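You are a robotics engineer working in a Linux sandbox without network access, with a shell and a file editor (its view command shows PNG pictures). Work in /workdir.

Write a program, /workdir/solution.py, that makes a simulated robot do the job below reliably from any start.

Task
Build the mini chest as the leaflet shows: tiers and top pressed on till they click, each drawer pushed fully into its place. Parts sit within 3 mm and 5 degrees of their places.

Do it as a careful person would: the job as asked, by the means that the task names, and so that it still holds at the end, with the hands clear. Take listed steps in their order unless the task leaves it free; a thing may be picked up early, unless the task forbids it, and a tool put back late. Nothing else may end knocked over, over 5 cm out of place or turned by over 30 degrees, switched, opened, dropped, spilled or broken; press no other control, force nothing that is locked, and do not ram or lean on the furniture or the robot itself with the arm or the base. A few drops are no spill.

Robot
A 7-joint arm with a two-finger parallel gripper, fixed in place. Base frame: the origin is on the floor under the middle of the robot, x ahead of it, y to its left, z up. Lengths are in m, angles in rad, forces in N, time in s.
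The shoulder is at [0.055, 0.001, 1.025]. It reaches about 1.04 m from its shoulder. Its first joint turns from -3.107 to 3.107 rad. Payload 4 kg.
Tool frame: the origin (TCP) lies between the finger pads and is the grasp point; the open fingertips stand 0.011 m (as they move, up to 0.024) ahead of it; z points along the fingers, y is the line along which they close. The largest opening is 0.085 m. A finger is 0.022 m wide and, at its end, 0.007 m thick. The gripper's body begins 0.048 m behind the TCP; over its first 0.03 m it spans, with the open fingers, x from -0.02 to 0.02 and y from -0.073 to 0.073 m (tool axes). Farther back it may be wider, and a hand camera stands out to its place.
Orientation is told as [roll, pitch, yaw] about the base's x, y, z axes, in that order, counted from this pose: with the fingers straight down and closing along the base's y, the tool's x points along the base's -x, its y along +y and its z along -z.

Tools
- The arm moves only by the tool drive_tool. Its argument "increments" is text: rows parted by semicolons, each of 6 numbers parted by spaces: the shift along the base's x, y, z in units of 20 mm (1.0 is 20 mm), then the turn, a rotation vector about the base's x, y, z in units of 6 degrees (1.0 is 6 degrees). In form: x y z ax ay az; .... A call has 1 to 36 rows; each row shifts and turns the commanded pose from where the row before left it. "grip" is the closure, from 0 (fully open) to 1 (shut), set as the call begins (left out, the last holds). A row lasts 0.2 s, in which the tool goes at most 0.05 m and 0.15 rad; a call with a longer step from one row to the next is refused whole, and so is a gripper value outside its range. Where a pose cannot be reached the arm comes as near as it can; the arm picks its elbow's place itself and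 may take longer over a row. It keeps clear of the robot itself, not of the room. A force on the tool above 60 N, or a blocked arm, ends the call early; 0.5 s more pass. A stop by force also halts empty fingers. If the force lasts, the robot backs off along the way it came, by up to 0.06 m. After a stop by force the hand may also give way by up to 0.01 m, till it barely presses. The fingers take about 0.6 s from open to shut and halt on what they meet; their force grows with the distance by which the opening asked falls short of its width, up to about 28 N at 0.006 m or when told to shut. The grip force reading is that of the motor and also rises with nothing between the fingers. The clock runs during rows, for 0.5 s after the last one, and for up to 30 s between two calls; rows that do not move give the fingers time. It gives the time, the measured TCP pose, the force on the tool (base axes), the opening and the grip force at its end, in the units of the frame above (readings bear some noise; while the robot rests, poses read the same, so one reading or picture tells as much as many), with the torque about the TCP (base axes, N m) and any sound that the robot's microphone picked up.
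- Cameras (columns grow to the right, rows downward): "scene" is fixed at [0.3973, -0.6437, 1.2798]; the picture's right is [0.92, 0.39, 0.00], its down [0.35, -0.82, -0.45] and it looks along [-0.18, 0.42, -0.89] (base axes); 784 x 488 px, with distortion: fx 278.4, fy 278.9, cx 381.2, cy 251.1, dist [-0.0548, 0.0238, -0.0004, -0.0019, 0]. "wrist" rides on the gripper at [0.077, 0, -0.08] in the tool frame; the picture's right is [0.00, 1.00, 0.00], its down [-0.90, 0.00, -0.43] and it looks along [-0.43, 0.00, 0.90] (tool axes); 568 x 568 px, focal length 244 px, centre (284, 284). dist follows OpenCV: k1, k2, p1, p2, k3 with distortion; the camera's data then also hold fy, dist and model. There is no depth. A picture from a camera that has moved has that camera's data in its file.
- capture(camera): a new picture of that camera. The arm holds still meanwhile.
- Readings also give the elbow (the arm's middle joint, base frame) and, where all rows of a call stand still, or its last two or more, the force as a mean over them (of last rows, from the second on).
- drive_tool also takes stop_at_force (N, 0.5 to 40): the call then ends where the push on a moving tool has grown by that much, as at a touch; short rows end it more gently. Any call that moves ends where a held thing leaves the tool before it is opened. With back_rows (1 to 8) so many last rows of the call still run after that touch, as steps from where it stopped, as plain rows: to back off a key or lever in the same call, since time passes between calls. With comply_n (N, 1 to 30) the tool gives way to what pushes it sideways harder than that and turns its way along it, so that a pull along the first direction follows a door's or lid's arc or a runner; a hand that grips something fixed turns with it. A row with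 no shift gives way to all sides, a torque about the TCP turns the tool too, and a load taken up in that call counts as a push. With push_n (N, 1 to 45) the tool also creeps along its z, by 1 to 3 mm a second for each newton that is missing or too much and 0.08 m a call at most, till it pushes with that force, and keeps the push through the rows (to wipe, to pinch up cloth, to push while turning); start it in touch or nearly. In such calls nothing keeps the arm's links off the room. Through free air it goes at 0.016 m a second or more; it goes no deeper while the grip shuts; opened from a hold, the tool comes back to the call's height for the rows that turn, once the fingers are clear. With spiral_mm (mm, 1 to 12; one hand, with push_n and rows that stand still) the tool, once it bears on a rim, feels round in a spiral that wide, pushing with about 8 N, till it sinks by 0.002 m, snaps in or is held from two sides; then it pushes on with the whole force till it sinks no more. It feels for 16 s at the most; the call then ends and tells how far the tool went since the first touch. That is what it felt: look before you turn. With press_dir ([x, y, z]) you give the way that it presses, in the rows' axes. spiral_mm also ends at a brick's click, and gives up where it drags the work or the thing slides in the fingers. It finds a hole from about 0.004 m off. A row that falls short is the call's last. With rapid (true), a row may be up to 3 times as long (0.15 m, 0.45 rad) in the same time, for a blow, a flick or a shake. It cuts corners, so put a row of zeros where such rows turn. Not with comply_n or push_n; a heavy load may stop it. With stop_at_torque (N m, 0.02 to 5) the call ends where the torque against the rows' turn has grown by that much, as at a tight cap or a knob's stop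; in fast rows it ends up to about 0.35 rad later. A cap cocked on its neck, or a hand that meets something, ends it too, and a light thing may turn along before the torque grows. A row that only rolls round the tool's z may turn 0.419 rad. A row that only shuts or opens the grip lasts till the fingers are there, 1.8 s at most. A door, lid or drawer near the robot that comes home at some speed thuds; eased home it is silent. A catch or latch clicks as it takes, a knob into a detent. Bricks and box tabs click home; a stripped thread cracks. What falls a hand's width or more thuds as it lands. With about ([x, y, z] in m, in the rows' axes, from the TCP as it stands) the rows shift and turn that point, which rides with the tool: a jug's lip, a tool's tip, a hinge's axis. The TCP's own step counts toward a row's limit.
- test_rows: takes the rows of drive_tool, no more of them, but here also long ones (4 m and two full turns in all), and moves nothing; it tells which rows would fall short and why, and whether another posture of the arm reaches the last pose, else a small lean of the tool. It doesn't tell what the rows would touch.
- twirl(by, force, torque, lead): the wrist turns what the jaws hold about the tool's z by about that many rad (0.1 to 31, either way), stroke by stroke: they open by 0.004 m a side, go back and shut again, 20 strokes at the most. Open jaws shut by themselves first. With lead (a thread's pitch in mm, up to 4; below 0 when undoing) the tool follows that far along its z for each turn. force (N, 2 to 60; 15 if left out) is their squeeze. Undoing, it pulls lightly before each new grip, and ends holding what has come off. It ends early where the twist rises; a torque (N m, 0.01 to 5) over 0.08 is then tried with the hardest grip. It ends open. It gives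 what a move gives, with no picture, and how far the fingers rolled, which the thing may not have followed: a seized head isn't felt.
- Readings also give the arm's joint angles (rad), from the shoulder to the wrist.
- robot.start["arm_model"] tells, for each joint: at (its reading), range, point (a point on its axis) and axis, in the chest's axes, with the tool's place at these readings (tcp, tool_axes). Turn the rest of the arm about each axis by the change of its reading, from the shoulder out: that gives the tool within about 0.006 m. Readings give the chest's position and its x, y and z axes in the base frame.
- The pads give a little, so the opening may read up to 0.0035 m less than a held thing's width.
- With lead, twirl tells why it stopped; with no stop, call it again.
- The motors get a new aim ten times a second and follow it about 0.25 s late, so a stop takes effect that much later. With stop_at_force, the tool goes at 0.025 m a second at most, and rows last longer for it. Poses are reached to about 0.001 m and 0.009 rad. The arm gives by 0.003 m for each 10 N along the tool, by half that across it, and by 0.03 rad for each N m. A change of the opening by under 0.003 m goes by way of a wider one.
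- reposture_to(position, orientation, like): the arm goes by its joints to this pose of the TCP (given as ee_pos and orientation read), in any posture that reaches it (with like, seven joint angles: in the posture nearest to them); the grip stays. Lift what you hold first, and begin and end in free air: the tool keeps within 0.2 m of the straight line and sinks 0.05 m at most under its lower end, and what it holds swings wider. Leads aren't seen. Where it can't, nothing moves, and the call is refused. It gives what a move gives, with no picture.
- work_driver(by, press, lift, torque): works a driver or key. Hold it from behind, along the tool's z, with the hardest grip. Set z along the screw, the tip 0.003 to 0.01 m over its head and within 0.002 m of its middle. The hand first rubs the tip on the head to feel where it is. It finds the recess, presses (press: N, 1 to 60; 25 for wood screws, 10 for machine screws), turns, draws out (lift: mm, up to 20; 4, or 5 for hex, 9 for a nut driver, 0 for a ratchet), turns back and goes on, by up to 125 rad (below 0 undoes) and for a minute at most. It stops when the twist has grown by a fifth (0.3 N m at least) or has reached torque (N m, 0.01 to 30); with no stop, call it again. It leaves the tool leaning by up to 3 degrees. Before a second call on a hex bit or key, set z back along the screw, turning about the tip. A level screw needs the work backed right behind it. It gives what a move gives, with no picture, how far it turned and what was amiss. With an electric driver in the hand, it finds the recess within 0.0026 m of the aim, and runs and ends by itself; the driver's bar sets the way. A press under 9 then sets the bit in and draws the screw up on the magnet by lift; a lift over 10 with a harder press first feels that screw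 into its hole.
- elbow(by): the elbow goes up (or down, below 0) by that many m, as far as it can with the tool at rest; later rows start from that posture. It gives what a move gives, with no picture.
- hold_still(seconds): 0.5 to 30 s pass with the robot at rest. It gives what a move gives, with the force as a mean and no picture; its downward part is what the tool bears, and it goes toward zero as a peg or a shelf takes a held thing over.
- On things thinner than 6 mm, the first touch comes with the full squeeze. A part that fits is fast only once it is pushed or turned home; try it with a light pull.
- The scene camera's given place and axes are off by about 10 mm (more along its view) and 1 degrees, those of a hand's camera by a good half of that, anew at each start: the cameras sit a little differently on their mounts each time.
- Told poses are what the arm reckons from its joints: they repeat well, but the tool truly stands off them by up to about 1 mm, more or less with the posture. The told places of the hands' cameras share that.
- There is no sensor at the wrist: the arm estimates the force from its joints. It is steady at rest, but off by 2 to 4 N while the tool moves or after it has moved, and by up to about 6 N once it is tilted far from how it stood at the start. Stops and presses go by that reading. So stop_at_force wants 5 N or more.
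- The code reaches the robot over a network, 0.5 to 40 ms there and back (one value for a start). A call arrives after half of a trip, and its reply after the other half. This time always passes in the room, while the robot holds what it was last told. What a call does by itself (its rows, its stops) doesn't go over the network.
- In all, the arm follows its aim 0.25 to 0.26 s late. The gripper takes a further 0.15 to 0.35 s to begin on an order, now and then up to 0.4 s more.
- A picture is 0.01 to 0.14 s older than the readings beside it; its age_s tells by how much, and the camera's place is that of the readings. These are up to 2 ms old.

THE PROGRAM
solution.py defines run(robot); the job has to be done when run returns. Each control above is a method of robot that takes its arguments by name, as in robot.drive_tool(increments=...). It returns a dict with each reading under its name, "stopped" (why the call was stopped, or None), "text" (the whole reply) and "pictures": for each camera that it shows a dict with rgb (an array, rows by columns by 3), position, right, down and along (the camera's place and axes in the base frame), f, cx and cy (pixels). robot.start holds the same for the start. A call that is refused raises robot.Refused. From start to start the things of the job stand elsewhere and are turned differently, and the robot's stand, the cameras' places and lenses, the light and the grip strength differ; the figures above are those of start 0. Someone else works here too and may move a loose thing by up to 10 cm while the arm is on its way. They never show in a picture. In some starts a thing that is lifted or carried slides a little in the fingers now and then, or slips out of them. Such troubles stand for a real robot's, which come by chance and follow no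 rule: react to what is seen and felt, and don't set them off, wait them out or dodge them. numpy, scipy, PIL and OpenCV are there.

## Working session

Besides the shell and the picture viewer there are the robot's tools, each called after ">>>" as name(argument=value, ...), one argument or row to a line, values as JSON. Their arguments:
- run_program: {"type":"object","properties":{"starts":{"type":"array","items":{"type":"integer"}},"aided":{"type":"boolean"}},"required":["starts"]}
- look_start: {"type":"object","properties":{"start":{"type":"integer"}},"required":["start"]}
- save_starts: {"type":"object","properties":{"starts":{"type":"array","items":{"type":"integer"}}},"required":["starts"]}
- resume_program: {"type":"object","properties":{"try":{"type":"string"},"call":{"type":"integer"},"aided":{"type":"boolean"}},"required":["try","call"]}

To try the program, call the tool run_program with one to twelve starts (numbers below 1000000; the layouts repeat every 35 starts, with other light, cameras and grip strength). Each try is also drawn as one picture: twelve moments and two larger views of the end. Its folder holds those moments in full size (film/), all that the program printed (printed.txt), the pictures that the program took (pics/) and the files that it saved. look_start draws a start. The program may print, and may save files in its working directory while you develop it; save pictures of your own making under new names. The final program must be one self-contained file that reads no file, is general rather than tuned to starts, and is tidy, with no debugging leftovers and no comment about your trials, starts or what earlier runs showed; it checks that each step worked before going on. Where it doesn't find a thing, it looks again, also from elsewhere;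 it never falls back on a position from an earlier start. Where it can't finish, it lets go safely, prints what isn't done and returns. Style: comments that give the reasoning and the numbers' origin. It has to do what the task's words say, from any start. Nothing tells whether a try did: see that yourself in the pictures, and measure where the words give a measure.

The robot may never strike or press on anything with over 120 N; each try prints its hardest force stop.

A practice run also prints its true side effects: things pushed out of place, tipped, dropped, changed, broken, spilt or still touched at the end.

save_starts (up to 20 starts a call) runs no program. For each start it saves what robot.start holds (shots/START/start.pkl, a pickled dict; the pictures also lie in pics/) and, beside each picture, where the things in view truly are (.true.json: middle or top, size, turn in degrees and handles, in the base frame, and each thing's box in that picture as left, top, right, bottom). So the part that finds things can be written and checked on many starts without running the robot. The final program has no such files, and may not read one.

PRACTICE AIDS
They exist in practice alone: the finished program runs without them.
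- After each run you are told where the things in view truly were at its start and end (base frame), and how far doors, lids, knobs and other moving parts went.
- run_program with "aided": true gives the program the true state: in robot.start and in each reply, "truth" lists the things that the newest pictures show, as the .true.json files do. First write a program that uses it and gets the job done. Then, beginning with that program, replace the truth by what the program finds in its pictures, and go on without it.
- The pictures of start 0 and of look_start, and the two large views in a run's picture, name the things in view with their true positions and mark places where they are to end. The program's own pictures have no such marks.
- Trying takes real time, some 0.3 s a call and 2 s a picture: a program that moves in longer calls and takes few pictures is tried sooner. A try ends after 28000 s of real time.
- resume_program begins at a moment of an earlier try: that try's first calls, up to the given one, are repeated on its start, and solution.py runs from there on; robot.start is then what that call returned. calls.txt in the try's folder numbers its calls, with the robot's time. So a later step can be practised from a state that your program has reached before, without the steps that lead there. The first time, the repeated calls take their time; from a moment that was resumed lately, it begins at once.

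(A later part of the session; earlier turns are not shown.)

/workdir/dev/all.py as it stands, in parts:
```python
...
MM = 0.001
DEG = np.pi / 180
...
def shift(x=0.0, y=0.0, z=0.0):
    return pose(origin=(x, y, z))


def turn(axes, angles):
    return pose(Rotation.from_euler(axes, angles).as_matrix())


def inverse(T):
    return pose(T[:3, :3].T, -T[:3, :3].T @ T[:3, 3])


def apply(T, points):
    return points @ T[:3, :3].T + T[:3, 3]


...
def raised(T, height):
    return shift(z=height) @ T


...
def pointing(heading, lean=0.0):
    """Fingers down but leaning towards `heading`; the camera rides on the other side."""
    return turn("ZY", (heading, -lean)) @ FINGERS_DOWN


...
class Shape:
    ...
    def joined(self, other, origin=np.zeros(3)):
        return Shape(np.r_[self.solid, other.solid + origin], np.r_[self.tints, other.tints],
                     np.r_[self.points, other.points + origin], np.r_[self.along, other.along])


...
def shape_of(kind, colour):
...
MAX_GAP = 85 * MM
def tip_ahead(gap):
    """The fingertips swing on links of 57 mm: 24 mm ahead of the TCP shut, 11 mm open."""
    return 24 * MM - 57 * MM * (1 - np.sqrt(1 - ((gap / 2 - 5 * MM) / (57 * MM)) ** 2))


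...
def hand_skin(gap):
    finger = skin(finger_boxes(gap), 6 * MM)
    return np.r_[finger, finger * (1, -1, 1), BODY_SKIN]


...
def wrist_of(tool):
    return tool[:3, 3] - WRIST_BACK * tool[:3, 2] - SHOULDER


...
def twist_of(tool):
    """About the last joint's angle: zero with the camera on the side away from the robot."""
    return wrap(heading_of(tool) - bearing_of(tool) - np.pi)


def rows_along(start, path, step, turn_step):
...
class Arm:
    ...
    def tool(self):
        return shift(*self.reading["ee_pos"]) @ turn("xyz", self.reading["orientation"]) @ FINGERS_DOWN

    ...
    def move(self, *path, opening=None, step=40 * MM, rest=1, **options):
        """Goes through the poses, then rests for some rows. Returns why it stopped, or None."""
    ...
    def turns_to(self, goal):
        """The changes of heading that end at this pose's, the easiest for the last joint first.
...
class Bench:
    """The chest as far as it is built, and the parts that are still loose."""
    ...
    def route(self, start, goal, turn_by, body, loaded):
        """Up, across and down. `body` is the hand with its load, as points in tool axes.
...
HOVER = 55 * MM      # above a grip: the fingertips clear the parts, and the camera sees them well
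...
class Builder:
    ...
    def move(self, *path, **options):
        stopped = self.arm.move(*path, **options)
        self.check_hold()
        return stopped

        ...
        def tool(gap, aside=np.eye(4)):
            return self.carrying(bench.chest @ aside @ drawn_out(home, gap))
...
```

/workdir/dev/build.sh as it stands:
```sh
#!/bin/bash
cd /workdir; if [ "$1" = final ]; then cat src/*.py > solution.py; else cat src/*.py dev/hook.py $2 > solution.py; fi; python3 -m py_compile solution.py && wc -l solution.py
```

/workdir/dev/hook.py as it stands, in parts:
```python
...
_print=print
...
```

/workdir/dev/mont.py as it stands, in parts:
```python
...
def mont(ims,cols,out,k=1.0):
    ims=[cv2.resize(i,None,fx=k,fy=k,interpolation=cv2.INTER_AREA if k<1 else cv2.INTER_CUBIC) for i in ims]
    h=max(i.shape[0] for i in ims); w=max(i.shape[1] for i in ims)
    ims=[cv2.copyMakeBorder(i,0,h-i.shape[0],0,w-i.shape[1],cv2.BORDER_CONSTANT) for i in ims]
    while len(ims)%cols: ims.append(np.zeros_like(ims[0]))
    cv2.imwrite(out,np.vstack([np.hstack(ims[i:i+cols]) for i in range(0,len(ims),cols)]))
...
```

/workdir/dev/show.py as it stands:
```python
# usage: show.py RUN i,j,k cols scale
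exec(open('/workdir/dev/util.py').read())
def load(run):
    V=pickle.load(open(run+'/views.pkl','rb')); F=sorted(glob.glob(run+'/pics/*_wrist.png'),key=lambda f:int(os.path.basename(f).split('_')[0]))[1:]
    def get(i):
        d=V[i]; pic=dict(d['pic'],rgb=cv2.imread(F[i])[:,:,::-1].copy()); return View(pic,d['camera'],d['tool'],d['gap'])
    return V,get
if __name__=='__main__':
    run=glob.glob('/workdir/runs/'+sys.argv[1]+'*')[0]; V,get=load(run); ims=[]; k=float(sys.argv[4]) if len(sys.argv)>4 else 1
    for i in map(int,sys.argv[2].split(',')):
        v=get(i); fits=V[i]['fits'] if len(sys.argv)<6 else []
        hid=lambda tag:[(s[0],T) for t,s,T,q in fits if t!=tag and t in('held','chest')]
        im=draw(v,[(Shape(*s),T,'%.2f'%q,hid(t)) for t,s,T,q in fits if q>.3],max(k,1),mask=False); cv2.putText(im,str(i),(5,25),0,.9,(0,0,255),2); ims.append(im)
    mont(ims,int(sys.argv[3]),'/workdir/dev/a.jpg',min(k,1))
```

```bash
cd /workdir; grep -E " 27[45]\.[0-9] s" runs/014_start5/calls.txt | head -3; sed -n 288,300p runs/014_start5/log.txt | cut -c1-200; cat > dev/x3.py <<'EOF'
def run(robot):
    robot.start["pictures"]=robot.capture(camera="wrist")["pictures"]
    b=_B[0]=Builder(robot); jig=shift(.3865,-.4061,.7297)@turn('z',-134.9*DEG); b.bench=Bench(jig)
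    for i in range(3): b.bench.built=b.bench.built.joined(shape_of('tier','pink'),np.array([0,0,.014+.04*i]))
    b.bench.built=b.bench.built.joined(shape_of('top','white'),np.array([0,0,.134]))
    P=jig@shift(-.24,-.17)@turn('z',120*DEG); f=open('x.txt','w')
    _print(robot.start['joint angles'],twist_of(b.arm.tool)/DEG,file=f)
    g=[g for g in b.grips['drawer'] if g.final][2]; T=P@g.pose; goal=raised(T,HOVER)
    for tb in b.arm.turns_to(goal):
        way=b.bench.route(b.arm.tool,goal,tb,hand_skin(MAX_GAP),False)
        _print(tb/DEG,len(way),file=f)
        rows=rows_along(b.arm.aim,way+[T],np.inf,np.inf)
        _print(robot.test_rows(increments=';'.join(rows[:36]))['text'],file=f)
        for w in way[::3]: _print(np.round(apply(inverse(jig),w[:3,3])*1000),round(twist_of(w)/DEG),np.linalg.norm(wrist_of(w)).round(3),file=f)
    f.close()
EOF
dev/build.sh dev dev/x3.py
```

```text
176 274.3 s drive_tool
177 275.2 s drive_tool
178 275.3 s test_rows
 268.3 PUT white drawer (-240.0 -170.0 0.0 | 0.0 0.0 120.0)
 268.3   test True 0.2s
 270.4   move 5 {'opening': None, 'rest': 2} at [-219.  -157.4   60. ] err [-0.6  0.1  0.6] F [ 0.7 -1.1 -1.1] gap 0.0539 q7 -0.321 elb 1.2041   2.5s
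 270.4 view 25
 270.4     held q 0.60 vis 0.77 (0.0 -0.2 0.6 | 0.0 -0.8 0.1) in chest (-240.8 -172.0 30.3 | 0.3 -0.8 120.1)
 271.4   move 1 {} at [-218.  -157.    43.7] err [ 0.7  0.3 -0.3] F [ 1.7 -0.1 -1.5] gap 0.0539 q7 -0.323 elb 1.1919   1.1s
 272.8   move 1 {'stop_at_force': 6} at [-218.2 -156.8   29.8] err [0.5 0.5 1.3] F [-0.2 -0.6  2.1] gap 0.0539 q7 -0.304 elb 1.1848   2.7s
 274.3   move 1 {'opening': 0.067, 'rest': 3} at [-219.  -157.7   28.7] err [-0.6 -0.7 -0.4] F [ 0.3 -0.8  0.1] gap 0.0669 q7 -0.304 elb 1.185   2.2s
 275.2   move 1 {} at [-219.  -157.8   68.2] err [-0.  -0.1 -0.5] F [ 1.6 -1.1 -0.6] gap 0.0669 q7 -0.346 elb 1.208   1.1s
 275.2   test False 0.8s
 275.2   test True 0.2s
 275.2   test False 0.7s
 275.2   test False 0.9s
1466 solution.py
```

>>> resume_program(
  try="014_start5",
  call=177,
)

```text
start 5: the program ran to its end; ended at 276 s after 2 calls; force stops 0; side effects: none; picture: runs/022_start5/film.png
truly, at the start (base frame, m): little yellow drawer middle [0.18, -0.712, 0.744], turned 47.0 degrees; little white drawer middle [0.434, -0.124, 0.744], turned -21.0 degrees; little orange drawer middle [0.558, -0.084, 0.744], turned 48.0 degrees; little yellow drawer middle [0.288, -0.287, 0.744], turned 63.0 degrees; little white drawer middle [0.043, -0.466, 0.744], turned -145.0 degrees; little orange drawer middle [0.015, -0.587, 0.742], turned -133.0 degrees; purple drawer tier middle [0.188, -0.407, 0.752], turned 62.0 degrees; teal drawer tier middle [0.598, -0.212, 0.752], turned 41.0 degrees; pink drawer tier middle [0.232, -0.59, 0.752], turned 122.0 degrees; trinket top middle [0.509, -0.304, 0.738], turned -45.0 degrees
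truly, at the end (base frame, m): little yellow drawer middle [0.18, -0.712, 0.744], turned 47.0 degrees; little white drawer middle [0.433, -0.121, 0.744], turned -15.0 degrees; little orange drawer middle [0.558, -0.084, 0.744], turned 48.0 degrees; little yellow drawer middle [0.403, -0.38, 0.761], turned -135.0 degrees; little white drawer middle [0.043, -0.466, 0.744], turned -145.0 degrees; little orange drawer middle [0.015, -0.587, 0.742], turned -133.0 degrees; purple drawer tier middle [0.386, -0.407, 0.766], turned -135.0 degrees; teal drawer tier middle [0.387, -0.407, 0.806], turned -135.0 degrees; pink drawer tier middle [0.387, -0.407, 0.846], turned -135.0 degrees; trinket top middle [0.387, -0.407, 0.872], turned 45.0 degrees; blue project board middle [0.343, -0.364, 0.729], turned -135.0 degrees; drawer plinth middle [0.386, -0.407, 0.739], turned -135.0 degrees; mini chest leaflet middle [0.554, -0.544, 0.853], turned -134.0 degrees
```

```bash
cd /workdir; cat $(ls -d runs/* | tail -1)/x.txt | cut -c1-1500;  sed -n 297,313p runs/014_start5/log.txt | cut -c1-100
```

```text
[0.452, 1.107, 1.442, 2.028, 1.958, -1.272, -0.346] 95.83416178734446
-180.1080820145527 31
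would fall short: row 29, 30, 31, 32 (row 29: joint 6, 7 at its end (1 is at the shoulder); short by 0.002 m and 0.122 rad; another posture of the arm reaches the last pose)
[-219. -158.   69.] 96 0.412
[-219. -158.   70.] 82 0.413
[-218. -157.   72.] 60 0.421
[-217. -157.   73.] 40 0.434
[-216. -156.   75.] 21 0.45
[-216. -156.   77.] 3 0.464
[-215. -156.   78.] -14 0.472
[-214. -155.   80.] -31 0.473
[-214. -155.   82.] -47 0.464
[-213. -154.   83.] -63 0.443
[-213. -154.   83.] -69 0.434
 275.2   test False 0.8s
 275.2   test True 0.2s
 275.2   test False 0.7s
 275.2   test False 0.9s
 275.2   test True 0.2s
 275.2   test False 0.9s
 275.2   test False 1.6s
 275.2   test False 1.3s
 275.2   test False 1.5s
 275.2   test False 0.9s
 275.2   test False 0.6s
 275.2   test False 0.6s
 275.2   test False 0.6s
 275.2   test False 0.6s
 275.2   test False 0.5s
 275.2   test True 0.2s
 275.2 TAKE white drawer (-240.0 -170.0 0.0 | 0.0 0.0 120.0) grip w 54 lean 0 final False
```

```bash
cd /workdir; for s in 3 4 5; do echo == $s; grep -n -B3 "slipped" runs/014_start$s/log.txt | grep -v -E "test|^--" | cut -c1-210 | sed 's/{[^}]*}//; s/q7.*elb [0-9.]*//'; done; grep -n -E "TAKE|PRINT" runs/014_start3/log.txt | tail -12| cut -c1-150;  grep -n -E "TAKE|PRINT|yellow" runs/014_start4/log.txt | tail -26| cut -c1-150
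```

```text
== 3
80-  46.8   move 1  at [ 171.2 -129.5   38.7] err [-0.2 -0.4  0.1] F [-2.3  0.1  0. ] gap 0.0047    3.8s
82-  48.7   move 11  at [107.2 -80.5 101.9] err [107.5 -81.8  31.8] F [ 0.2  0.2 -0.6] gap 0.0   stopped in row 7: the held thing left the tool; the commanded pose
83:  48.7 PRINT purple tier: the purple tier slipped out of the fingers
358- 362.6   move 1  at [186.1  13.7  29.6] err [-0.  -0.   0.2] F [-0.8  0.6 -1. ] gap 0.0538    2.9s
360- 364.5   move 13  at [188.9 -66.7  73.4] err [158.7  63.5 -44.8] F [ 2.3  1.2 -2.6] gap 0.0   stopped in row 7: the held thing left the tool; the commanded pose
361: 364.5 PRINT right drawer of row 2: the yellow drawer slipped out of the fingers
413- 418.1   move 1  at [-149.7 -174.5   29.9] err [-0.2 -0.   0.1] F [ 0.   0.8 -0.9] gap 0.0538    3.9s
415- 420.6   move 8  at [ -30.3 -128.4   98.8] err [  0.5   1.8 -59.4] F [-1.8  2.8 -0.5] gap 0.0   stopped in row 11: the held thing left the tool; the commanded p
416: 420.6 PRINT left drawer of row 3: the white drawer slipped out of the fingers
433- 440.9   move 1  at [-107.3 -159.1   30. ] err [-0.7  0.   0.3] F [-0.3  0.8 -0.2] gap 0.0538    4.1s
435- 443.7   move 7  at [ -31.2 -129.9  156.6] err [-0.   0.4 -1.7] F [-1.2  1.5 -1. ] gap 0.0   stopped in row 12: the held thing left the tool; the commanded pos
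436: 443.7 PRINT left drawer of row 3: the white drawer slipped out of the fingers
== 4
375- 353.4   move 1  at [293.8   5.9  29.7] err [ 0.1 -0.3  0.2] F [ 0.7 -1.4  1.4] gap 0.054    3.9s
377- 359.9   move 41  at [ 160.6 -133.4   75.3] err [129.9  -0.2 -43. ] F [ 2.4 -2.1 -0.3] gap 0.0   stopped in row 30: the held thing left the tool; the commande
378: 359.9 PRINT right drawer of row 2: the yellow drawer slipped out of the fingers
== 5
146- 134.9   move 1  at [-157.9   14.5   30.8] err [-0.1 -0.2  0.1] F [1.1 0.2 0.7] gap 0.0048    3.8s
148- 137.4   move 16  at [-155.8 -129.6   77.1] err [-156.1 -133.  -105.8] F [-0.1 -0.9 -1.1] gap 0.0   stopped in row 10: the held thing left the tool; the comma
149: 137.4 PRINT top: the white top slipped out of the fingers
361: 364.5 PRINT right drawer of row 2: the yellow drawer slipped out of the fingers
371: 370.2 TAKE yellow drawer (208.7 30.7 0.4 | 0.3 3.7 -59.5) grip w 54 lean 10 final True
403: 407.9 PRINT yellow drawer out 0.0
407: 407.9 TAKE white drawer (-150.5 -146.2 0.4 | -0.0 0.1 0.1) grip w 54 lean 10 final True
416: 420.6 PRINT left drawer of row 3: the white drawer slipped out of the fingers
427: 427.6 TAKE white drawer (-107.4 -130.8 0.3 | 0.2 0.1 -0.0) grip w 54 lean 10 final True
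436: 443.7 PRINT left drawer of row 3: the white drawer slipped out of the fingers
446: 450.6 TAKE white drawer (-40.0 -105.6 0.6 | 0.1 0.0 0.4) grip w 54 lean 10 final True
477: 488.3 PRINT white drawer out -0.6
481: 488.3 TAKE orange drawer (353.3 4.5 0.2 | 0.1 -0.0 -91.4) grip w 54 lean 10 final True
512: 537.7 PRINT orange drawer out 1.0
513: 537.7 PRINT The chest is built.
395: 369.3     meas yellow drawer q 0.41 vis 1.00 fill 0.70 (180.7 -148.4 1.3 | -0.1 0.0 119.2) search
396: 369.3     meas yellow drawer q 0.10 vis 1.00 fill 0.58 (149.5 -165.9 0.3 | 0.0 -0.0 -61.0) search
397: 369.3     meas yellow drawer q 0.04 vis 0.89 fill 0.40 (181.7 -178.9 -0.0 | -0.0 -0.0 -151.2) search
398: 369.3 PRINT right drawer of row 2: the yellow drawer is not where it was
403: 373.7     meas yellow drawer q 0.74 vis 1.00 fill 0.94 (181.1 -148.3 1.2 | -0.1 -0.0 119.3) search
404: 373.7     meas yellow drawer q 0.21 vis 1.00 fill 0.67 (204.5 -135.2 0.2 | -0.0 -0.0 -60.8) search
405: 373.7     meas yellow drawer q 0.09 vis 1.00 fill 0.53 (147.2 -167.4 0.7 | -0.1 0.0 119.4) search
408: 373.7 TAKE yellow drawer (181.1 -148.3 1.2 | -0.1 -0.0 119.3) grip w 54 lean 10 final True
411: 378.1     meas yellow drawer q 0.35 vis 1.00 fill 0.68 (180.3 -148.6 0.6 | 0.0 0.0 119.2) 
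412: 378.1     meas yellow drawer q 0.35 vis 1.00 fill 0.68 (180.3 -148.6 0.6 | 0.0 0.0 119.2) 
413: 378.1     meas yellow drawer q 0.35 vis 1.00 fill 0.68 (180.6 -148.4 1.2 | 0.0 0.1 119.2) search
414: 378.1     meas yellow drawer q 0.11 vis 1.00 fill 0.58 (147.5 -166.1 0.2 | 4.2 1.5 -60.8) search
415: 378.1     meas yellow drawer q 0.04 vis 0.88 fill 0.40 (181.3 -178.8 0.0 | -0.0 -0.0 -152.4) search
416: 378.1 PRINT right drawer of row 2: the yellow drawer is not where it was
421: 382.5     meas yellow drawer q 0.75 vis 1.00 fill 0.94 (180.9 -148.3 1.1 | -0.1 -0.0 119.2) search
422: 382.5     meas yellow drawer q 0.28 vis 1.00 fill 0.71 (200.9 -137.1 0.2 | -0.0 -0.0 -60.7) search
423: 382.5     meas yellow drawer q 0.15 vis 1.00 fill 0.60 (152.5 -164.3 0.7 | -0.1 -0.0 119.2) search
426: 382.5 TAKE yellow drawer (180.9 -148.3 1.1 | -0.1 -0.0 119.2) grip w 54 lean 10 final True
429: 386.9     meas yellow drawer q 0.43 vis 1.00 fill 0.70 (180.5 -148.5 0.8 | 0.0 -0.0 119.3) 
430: 386.9     meas yellow drawer q 0.43 vis 1.00 fill 0.70 (180.5 -148.5 0.8 | 0.0 -0.0 119.3) 
459: 420.2 PRINT yellow drawer out -0.3
463: 420.2 TAKE white drawer (-146.7 -172.1 0.6 | -0.1 -0.1 -89.7) grip w 54 lean 10 final True
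494: 463.2 PRINT white drawer out -1.1
498: 463.2 TAKE orange drawer (357.8 -157.3 1.3 | 0.0 -0.1 -168.3) grip w 54 lean 10 final True
529: 505.8 PRINT orange drawer out 1.5
530: 505.8 PRINT The chest is built.
```

```bash
cd /workdir; sed -n 406,411p runs/014_start4/log.txt | cut -c1-80; cat > dev/shares.py <<'EOF'
# usage: shares.py RUN i,j colour
exec(open('/workdir/dev/show.py').read().split("if __name__")[0])
run=glob.glob('/workdir/runs/'+sys.argv[1]+'*')[0]; V,get=load(run); ims=[]
pal=np.array([(120,80,40),(90,140,190),(255,255,255),(0,255,255),(0,120,255),(200,0,130),(150,170,0),(180,120,255)],float)
for i in map(int,sys.argv[2].split(',')):
    v=get(i); ims+=[v.picture['rgb'][:,:,::-1].copy(),(v.shares@pal).astype(np.uint8)]
mont(ims,int(sys.argv[3]),'/workdir/dev/a.jpg',float(sys.argv[4]))
EOF
python3 dev/shares.py 014_start4 $(sed -n 406,411p runs/014_start4/log.txt | grep view | awk '{print $3}') 2 1
```

```text
 373.7   test True 0.8s
 373.7   test True 0.2s
 373.7 TAKE yellow drawer (181.1 -148.3 1.2 | -0.1 -0.0 119.3) grip w 54 lean 10
 378.1   move 14 {'opening': 0.085, 'rest': 2} at [ 205.9 -134.5   84.1] err [ 0
 378.1 view 41
 378.1     meas yellow drawer q 0.35 vis 1.00 fill 0.68 (180.3 -148.6 0.6 | 0.0 
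```

View /workdir/dev/a.jpg

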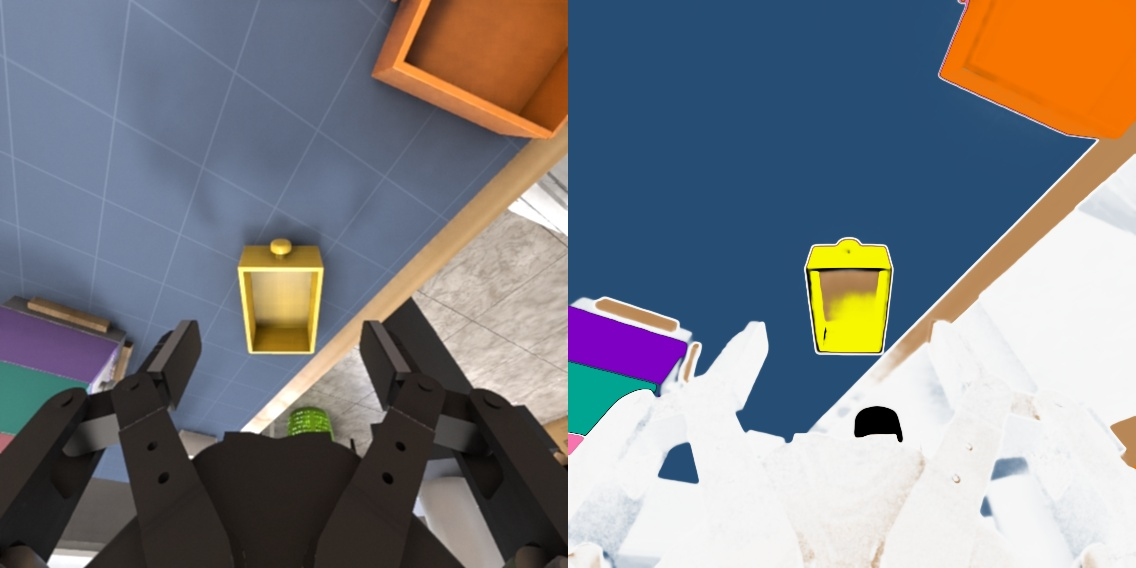

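```bash
cd /workdir; tail -2 runs/014_start6/calls.txt; for s in 1 3 4 6; do grep -c "'stop_at_force': 6, 'step': 0.002" runs/014_start$s/log.txt; done; cat > dev/x4.py <<'EOF'
def run(robot):
    Arm.move=_mv
    robot.start["pictures"]=robot.capture(camera="wrist")["pictures"]; arm=Arm(robot); f=open('x.txt','w')
    C=shift(.611,-.1145,.729)@turn('z',-89.7*DEG); R=C[:3,:3]
    def mv(tag,*p,**k):
        arm.heard=''; s=arm.move(*p,**k); r=arm.reading
        _print(tag,'at',np.round(apply(inverse(C),arm.tool[:3,3])*1000,1),'err',np.round(R.T@(arm.tool[:3,3]-p[-1][:3,3])*1000,1),'F',np.round(R.T@r['ft_force'],1),arm.heard.upper(),s or '',file=f); f.flush()
        return arm.heard
    def T(x,y,z): return C@shift(x*MM,y*MM,z*MM)@pointing(np.pi/2,30*DEG)@shift(11*MM,0,-tip_ahead(0))
    mv('near',T(-30,-75,200),opening=0)
    for row in (2,1,0):
        z=17+40*row+24.4+4
        mv('near',T(-30,-70,z+5)); mv('near',T(-30,-48,z+4))
        for dz in (1,-1,-3,-5,-7): mv('knob%d'%row,T(-30,-48,z+dz))
        mv('near',T(-30,-48,z+4)); mv('near',T(-30,-70,z+5))
    f.close()
EOF
dev/build.sh dev dev/x4.py
```

```text
297 505.3 s drive_tool
298 505.3 s capture
6
6
6
6
1467 solution.py
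```

>>> resume_program(
  try="014_start6",
  call=298,
)

```text
start 6: the program ran to its end; ended at 532 s after 29 calls; force stops 0; side effects: none; picture: runs/023_start6/film.png
truly, at the start (base frame, m): little yellow drawer middle [0.643, -0.567, 0.735], turned 84.0 degrees; little white drawer middle [0.485, -0.056, 0.744], turned -91.0 degrees; little orange drawer middle [0.53, 0.21, 0.744], turned 0.0 degrees; little yellow drawer middle [0.472, 0.047, 0.744], turned -73.0 degrees; little white drawer middle [0.431, -0.459, 0.744], turned 138.0 degrees; little orange drawer middle [0.758, -0.452, 0.735], turned -162.0 degrees; purple drawer tier middle [0.464, -0.29, 0.752], turned -102.0 degrees; teal drawer tier middle [0.663, 0.21, 0.752], turned 169.0 degrees; pink drawer tier middle [0.612, -0.282, 0.752], turned 93.0 degrees; trinket top middle [0.482, -0.147, 0.738], turned -179.0 degrees; drawer plinth middle [0.61, -0.115, 0.739], turned -90.0 degrees; blue project board middle [0.55, -0.115, 0.729], turned -90.0 degrees; mini chest leaflet middle [0.833, -0.107, 0.853], turned -89.0 degrees
truly, at the end (base frame, m): little yellow drawer middle [0.604, -0.145, 0.801], turned -90.0 degrees; little white drawer middle [0.604, -0.145, 0.761], turned -89.0 degrees; little orange drawer middle [0.604, -0.085, 0.801], turned -90.0 degrees; little yellow drawer middle [0.604, -0.085, 0.761], turned -90.0 degrees; little white drawer middle [0.604, -0.084, 0.842], turned -89.0 degrees; little orange drawer middle [0.604, -0.145, 0.842], turned -89.0 degrees; purple drawer tier middle [0.611, -0.115, 0.766], turned -90.0 degrees; teal drawer tier middle [0.611, -0.115, 0.806], turned -90.0 degrees; pink drawer tier middle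 [0.611, -0.115, 0.846], turned -89.0 degrees; trinket top middle [0.611, -0.115, 0.872], turned 91.0 degrees; blue project board middle [0.55, -0.115, 0.729], turned -90.0 degrees; drawer plinth middle [0.611, -0.115, 0.739], turned -90.0 degrees; mini chest leaflet middle [0.833, -0.107, 0.853], turned -89.0 degrees
```

```bash
cd /workdir; cat $(ls -d runs/* | tail -1)/x.txt | cut -c1-150
```

```text
near at [-29.8 -96.  214.7] err [ 0.2  0.4 -0.4] F [ 2.  -0.1  0.4]  
near at [-30.  -91.6 145.4] err [ 0.  -0.2 -0.1] F [ 1.5 -0.4  1.4]  
near at [-30.8 -69.1 143.8] err [-0.8  0.3 -0.7] F [ 2.  -1.9  0.2]  
knob2 at [-30.1 -69.3 141.9] err [-0.1  0.1  0.4] F [ 2.3 -0.7  0.5]  
knob2 at [-30.2 -69.5 139.5] err [-0.2 -0.1  0. ] F [ 2.8 -0.6  2.2]  
knob2 at [-30.2 -69.3 138.5] err [-0.2  0.1  1. ] F [ 2.7 -1.5  4.1]  
knob2 at [-30.1 -69.2 138.3] err [-0.1  0.2  2.8] F [ 2.2 -1.5  7.4]  
knob2 at [-30.3 -69.4 137.8] err [-0.3 -0.   4.3] F [ 1.2 -5.  17.2]  
near at [-30.1 -69.3 138.4] err [-0.1  0.1 -6.1] F [ 1.8 -2.3  4.7]  
near at [-29.3 -91.3 144.2] err [ 0.7  0.1 -1.3] F [ 3.4  0.2 -0.2]  
near at [-29.5 -91.3 104.2] err [ 0.5  0.1 -1.3] F [ 1.5 -1.3  1. ]  
near at [-29.7 -69.3 103.7] err [ 0.3  0.1 -0.8] F [ 2.9 -2.4 -0.8]  
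knob1 at [-30.  -69.3 101.8] err [0.  0.1 0.3] F [ 3.2 -1.9  0.7]  
knob1 at [-30.1 -69.2  99.2] err [-0.1  0.2 -0.3] F [ 3.7 -1.7  0.2]  
knob1 at [-30.  -69.   98.7] err [0.  0.4 1.2] F [ 3.7 -1.8  3.5] SNAP 
knob1 at [-29.8 -70.4  97.6] err [ 0.2 -1.   2.1] F [ 2.4 -3.8  6.9]  
knob1 at [-29.9 -70.4  97.5] err [ 0.1 -1.   4. ] F [ 1.9 -5.9 13. ]  
near at [-29.9 -68.5  99. ] err [ 0.1  0.9 -5.5] F [ 3.4 -2.8  2. ]  
near at [-30.6 -91.5 105.4] err [-0.6 -0.1 -0.1] F [ 2.3  1.2 -0.3]  
near at [-30.5 -91.4  65.3] err [-0.5 -0.  -0.2] F [ 2.4 -1.1  1.2]  
near at [-29.7 -68.9  64.5] err [0.3 0.5 0. ] F [ 1.8 -0.7 -0.2]  
knob0 at [-30.5 -69.4  61.4] err [-0.5 -0.  -0.1] F [2.4 0.1 1.4]  
knob0 at [-30.3 -69.2  59.4] err [-0.3  0.2 -0.1] F [ 3.6 -0.2  1.3]  
knob0 at [-30.5 -69.4  58.7] err [-0.5 -0.   1.2] F [ 2.8 -2.1  5.4]  
knob0 at [-30.4 -69.3  58.6] err [-0.4  0.1  3.1] F [ 1.  -3.4 10.9]  
knob0 at [-30.4 -70.6  57.2] err [-0.4 -1.2  3.7] F [ 0.6 -5.9 19.5]  
near at [-30.5 -70.2  57.7] err [-0.5 -0.8 -6.8] F [ 2.  -4.6  5.8]  
near at [-28.6 -89.3  64.9] err [ 1.4  2.2 -0.6] F [2.5 1.  0.6]  
```

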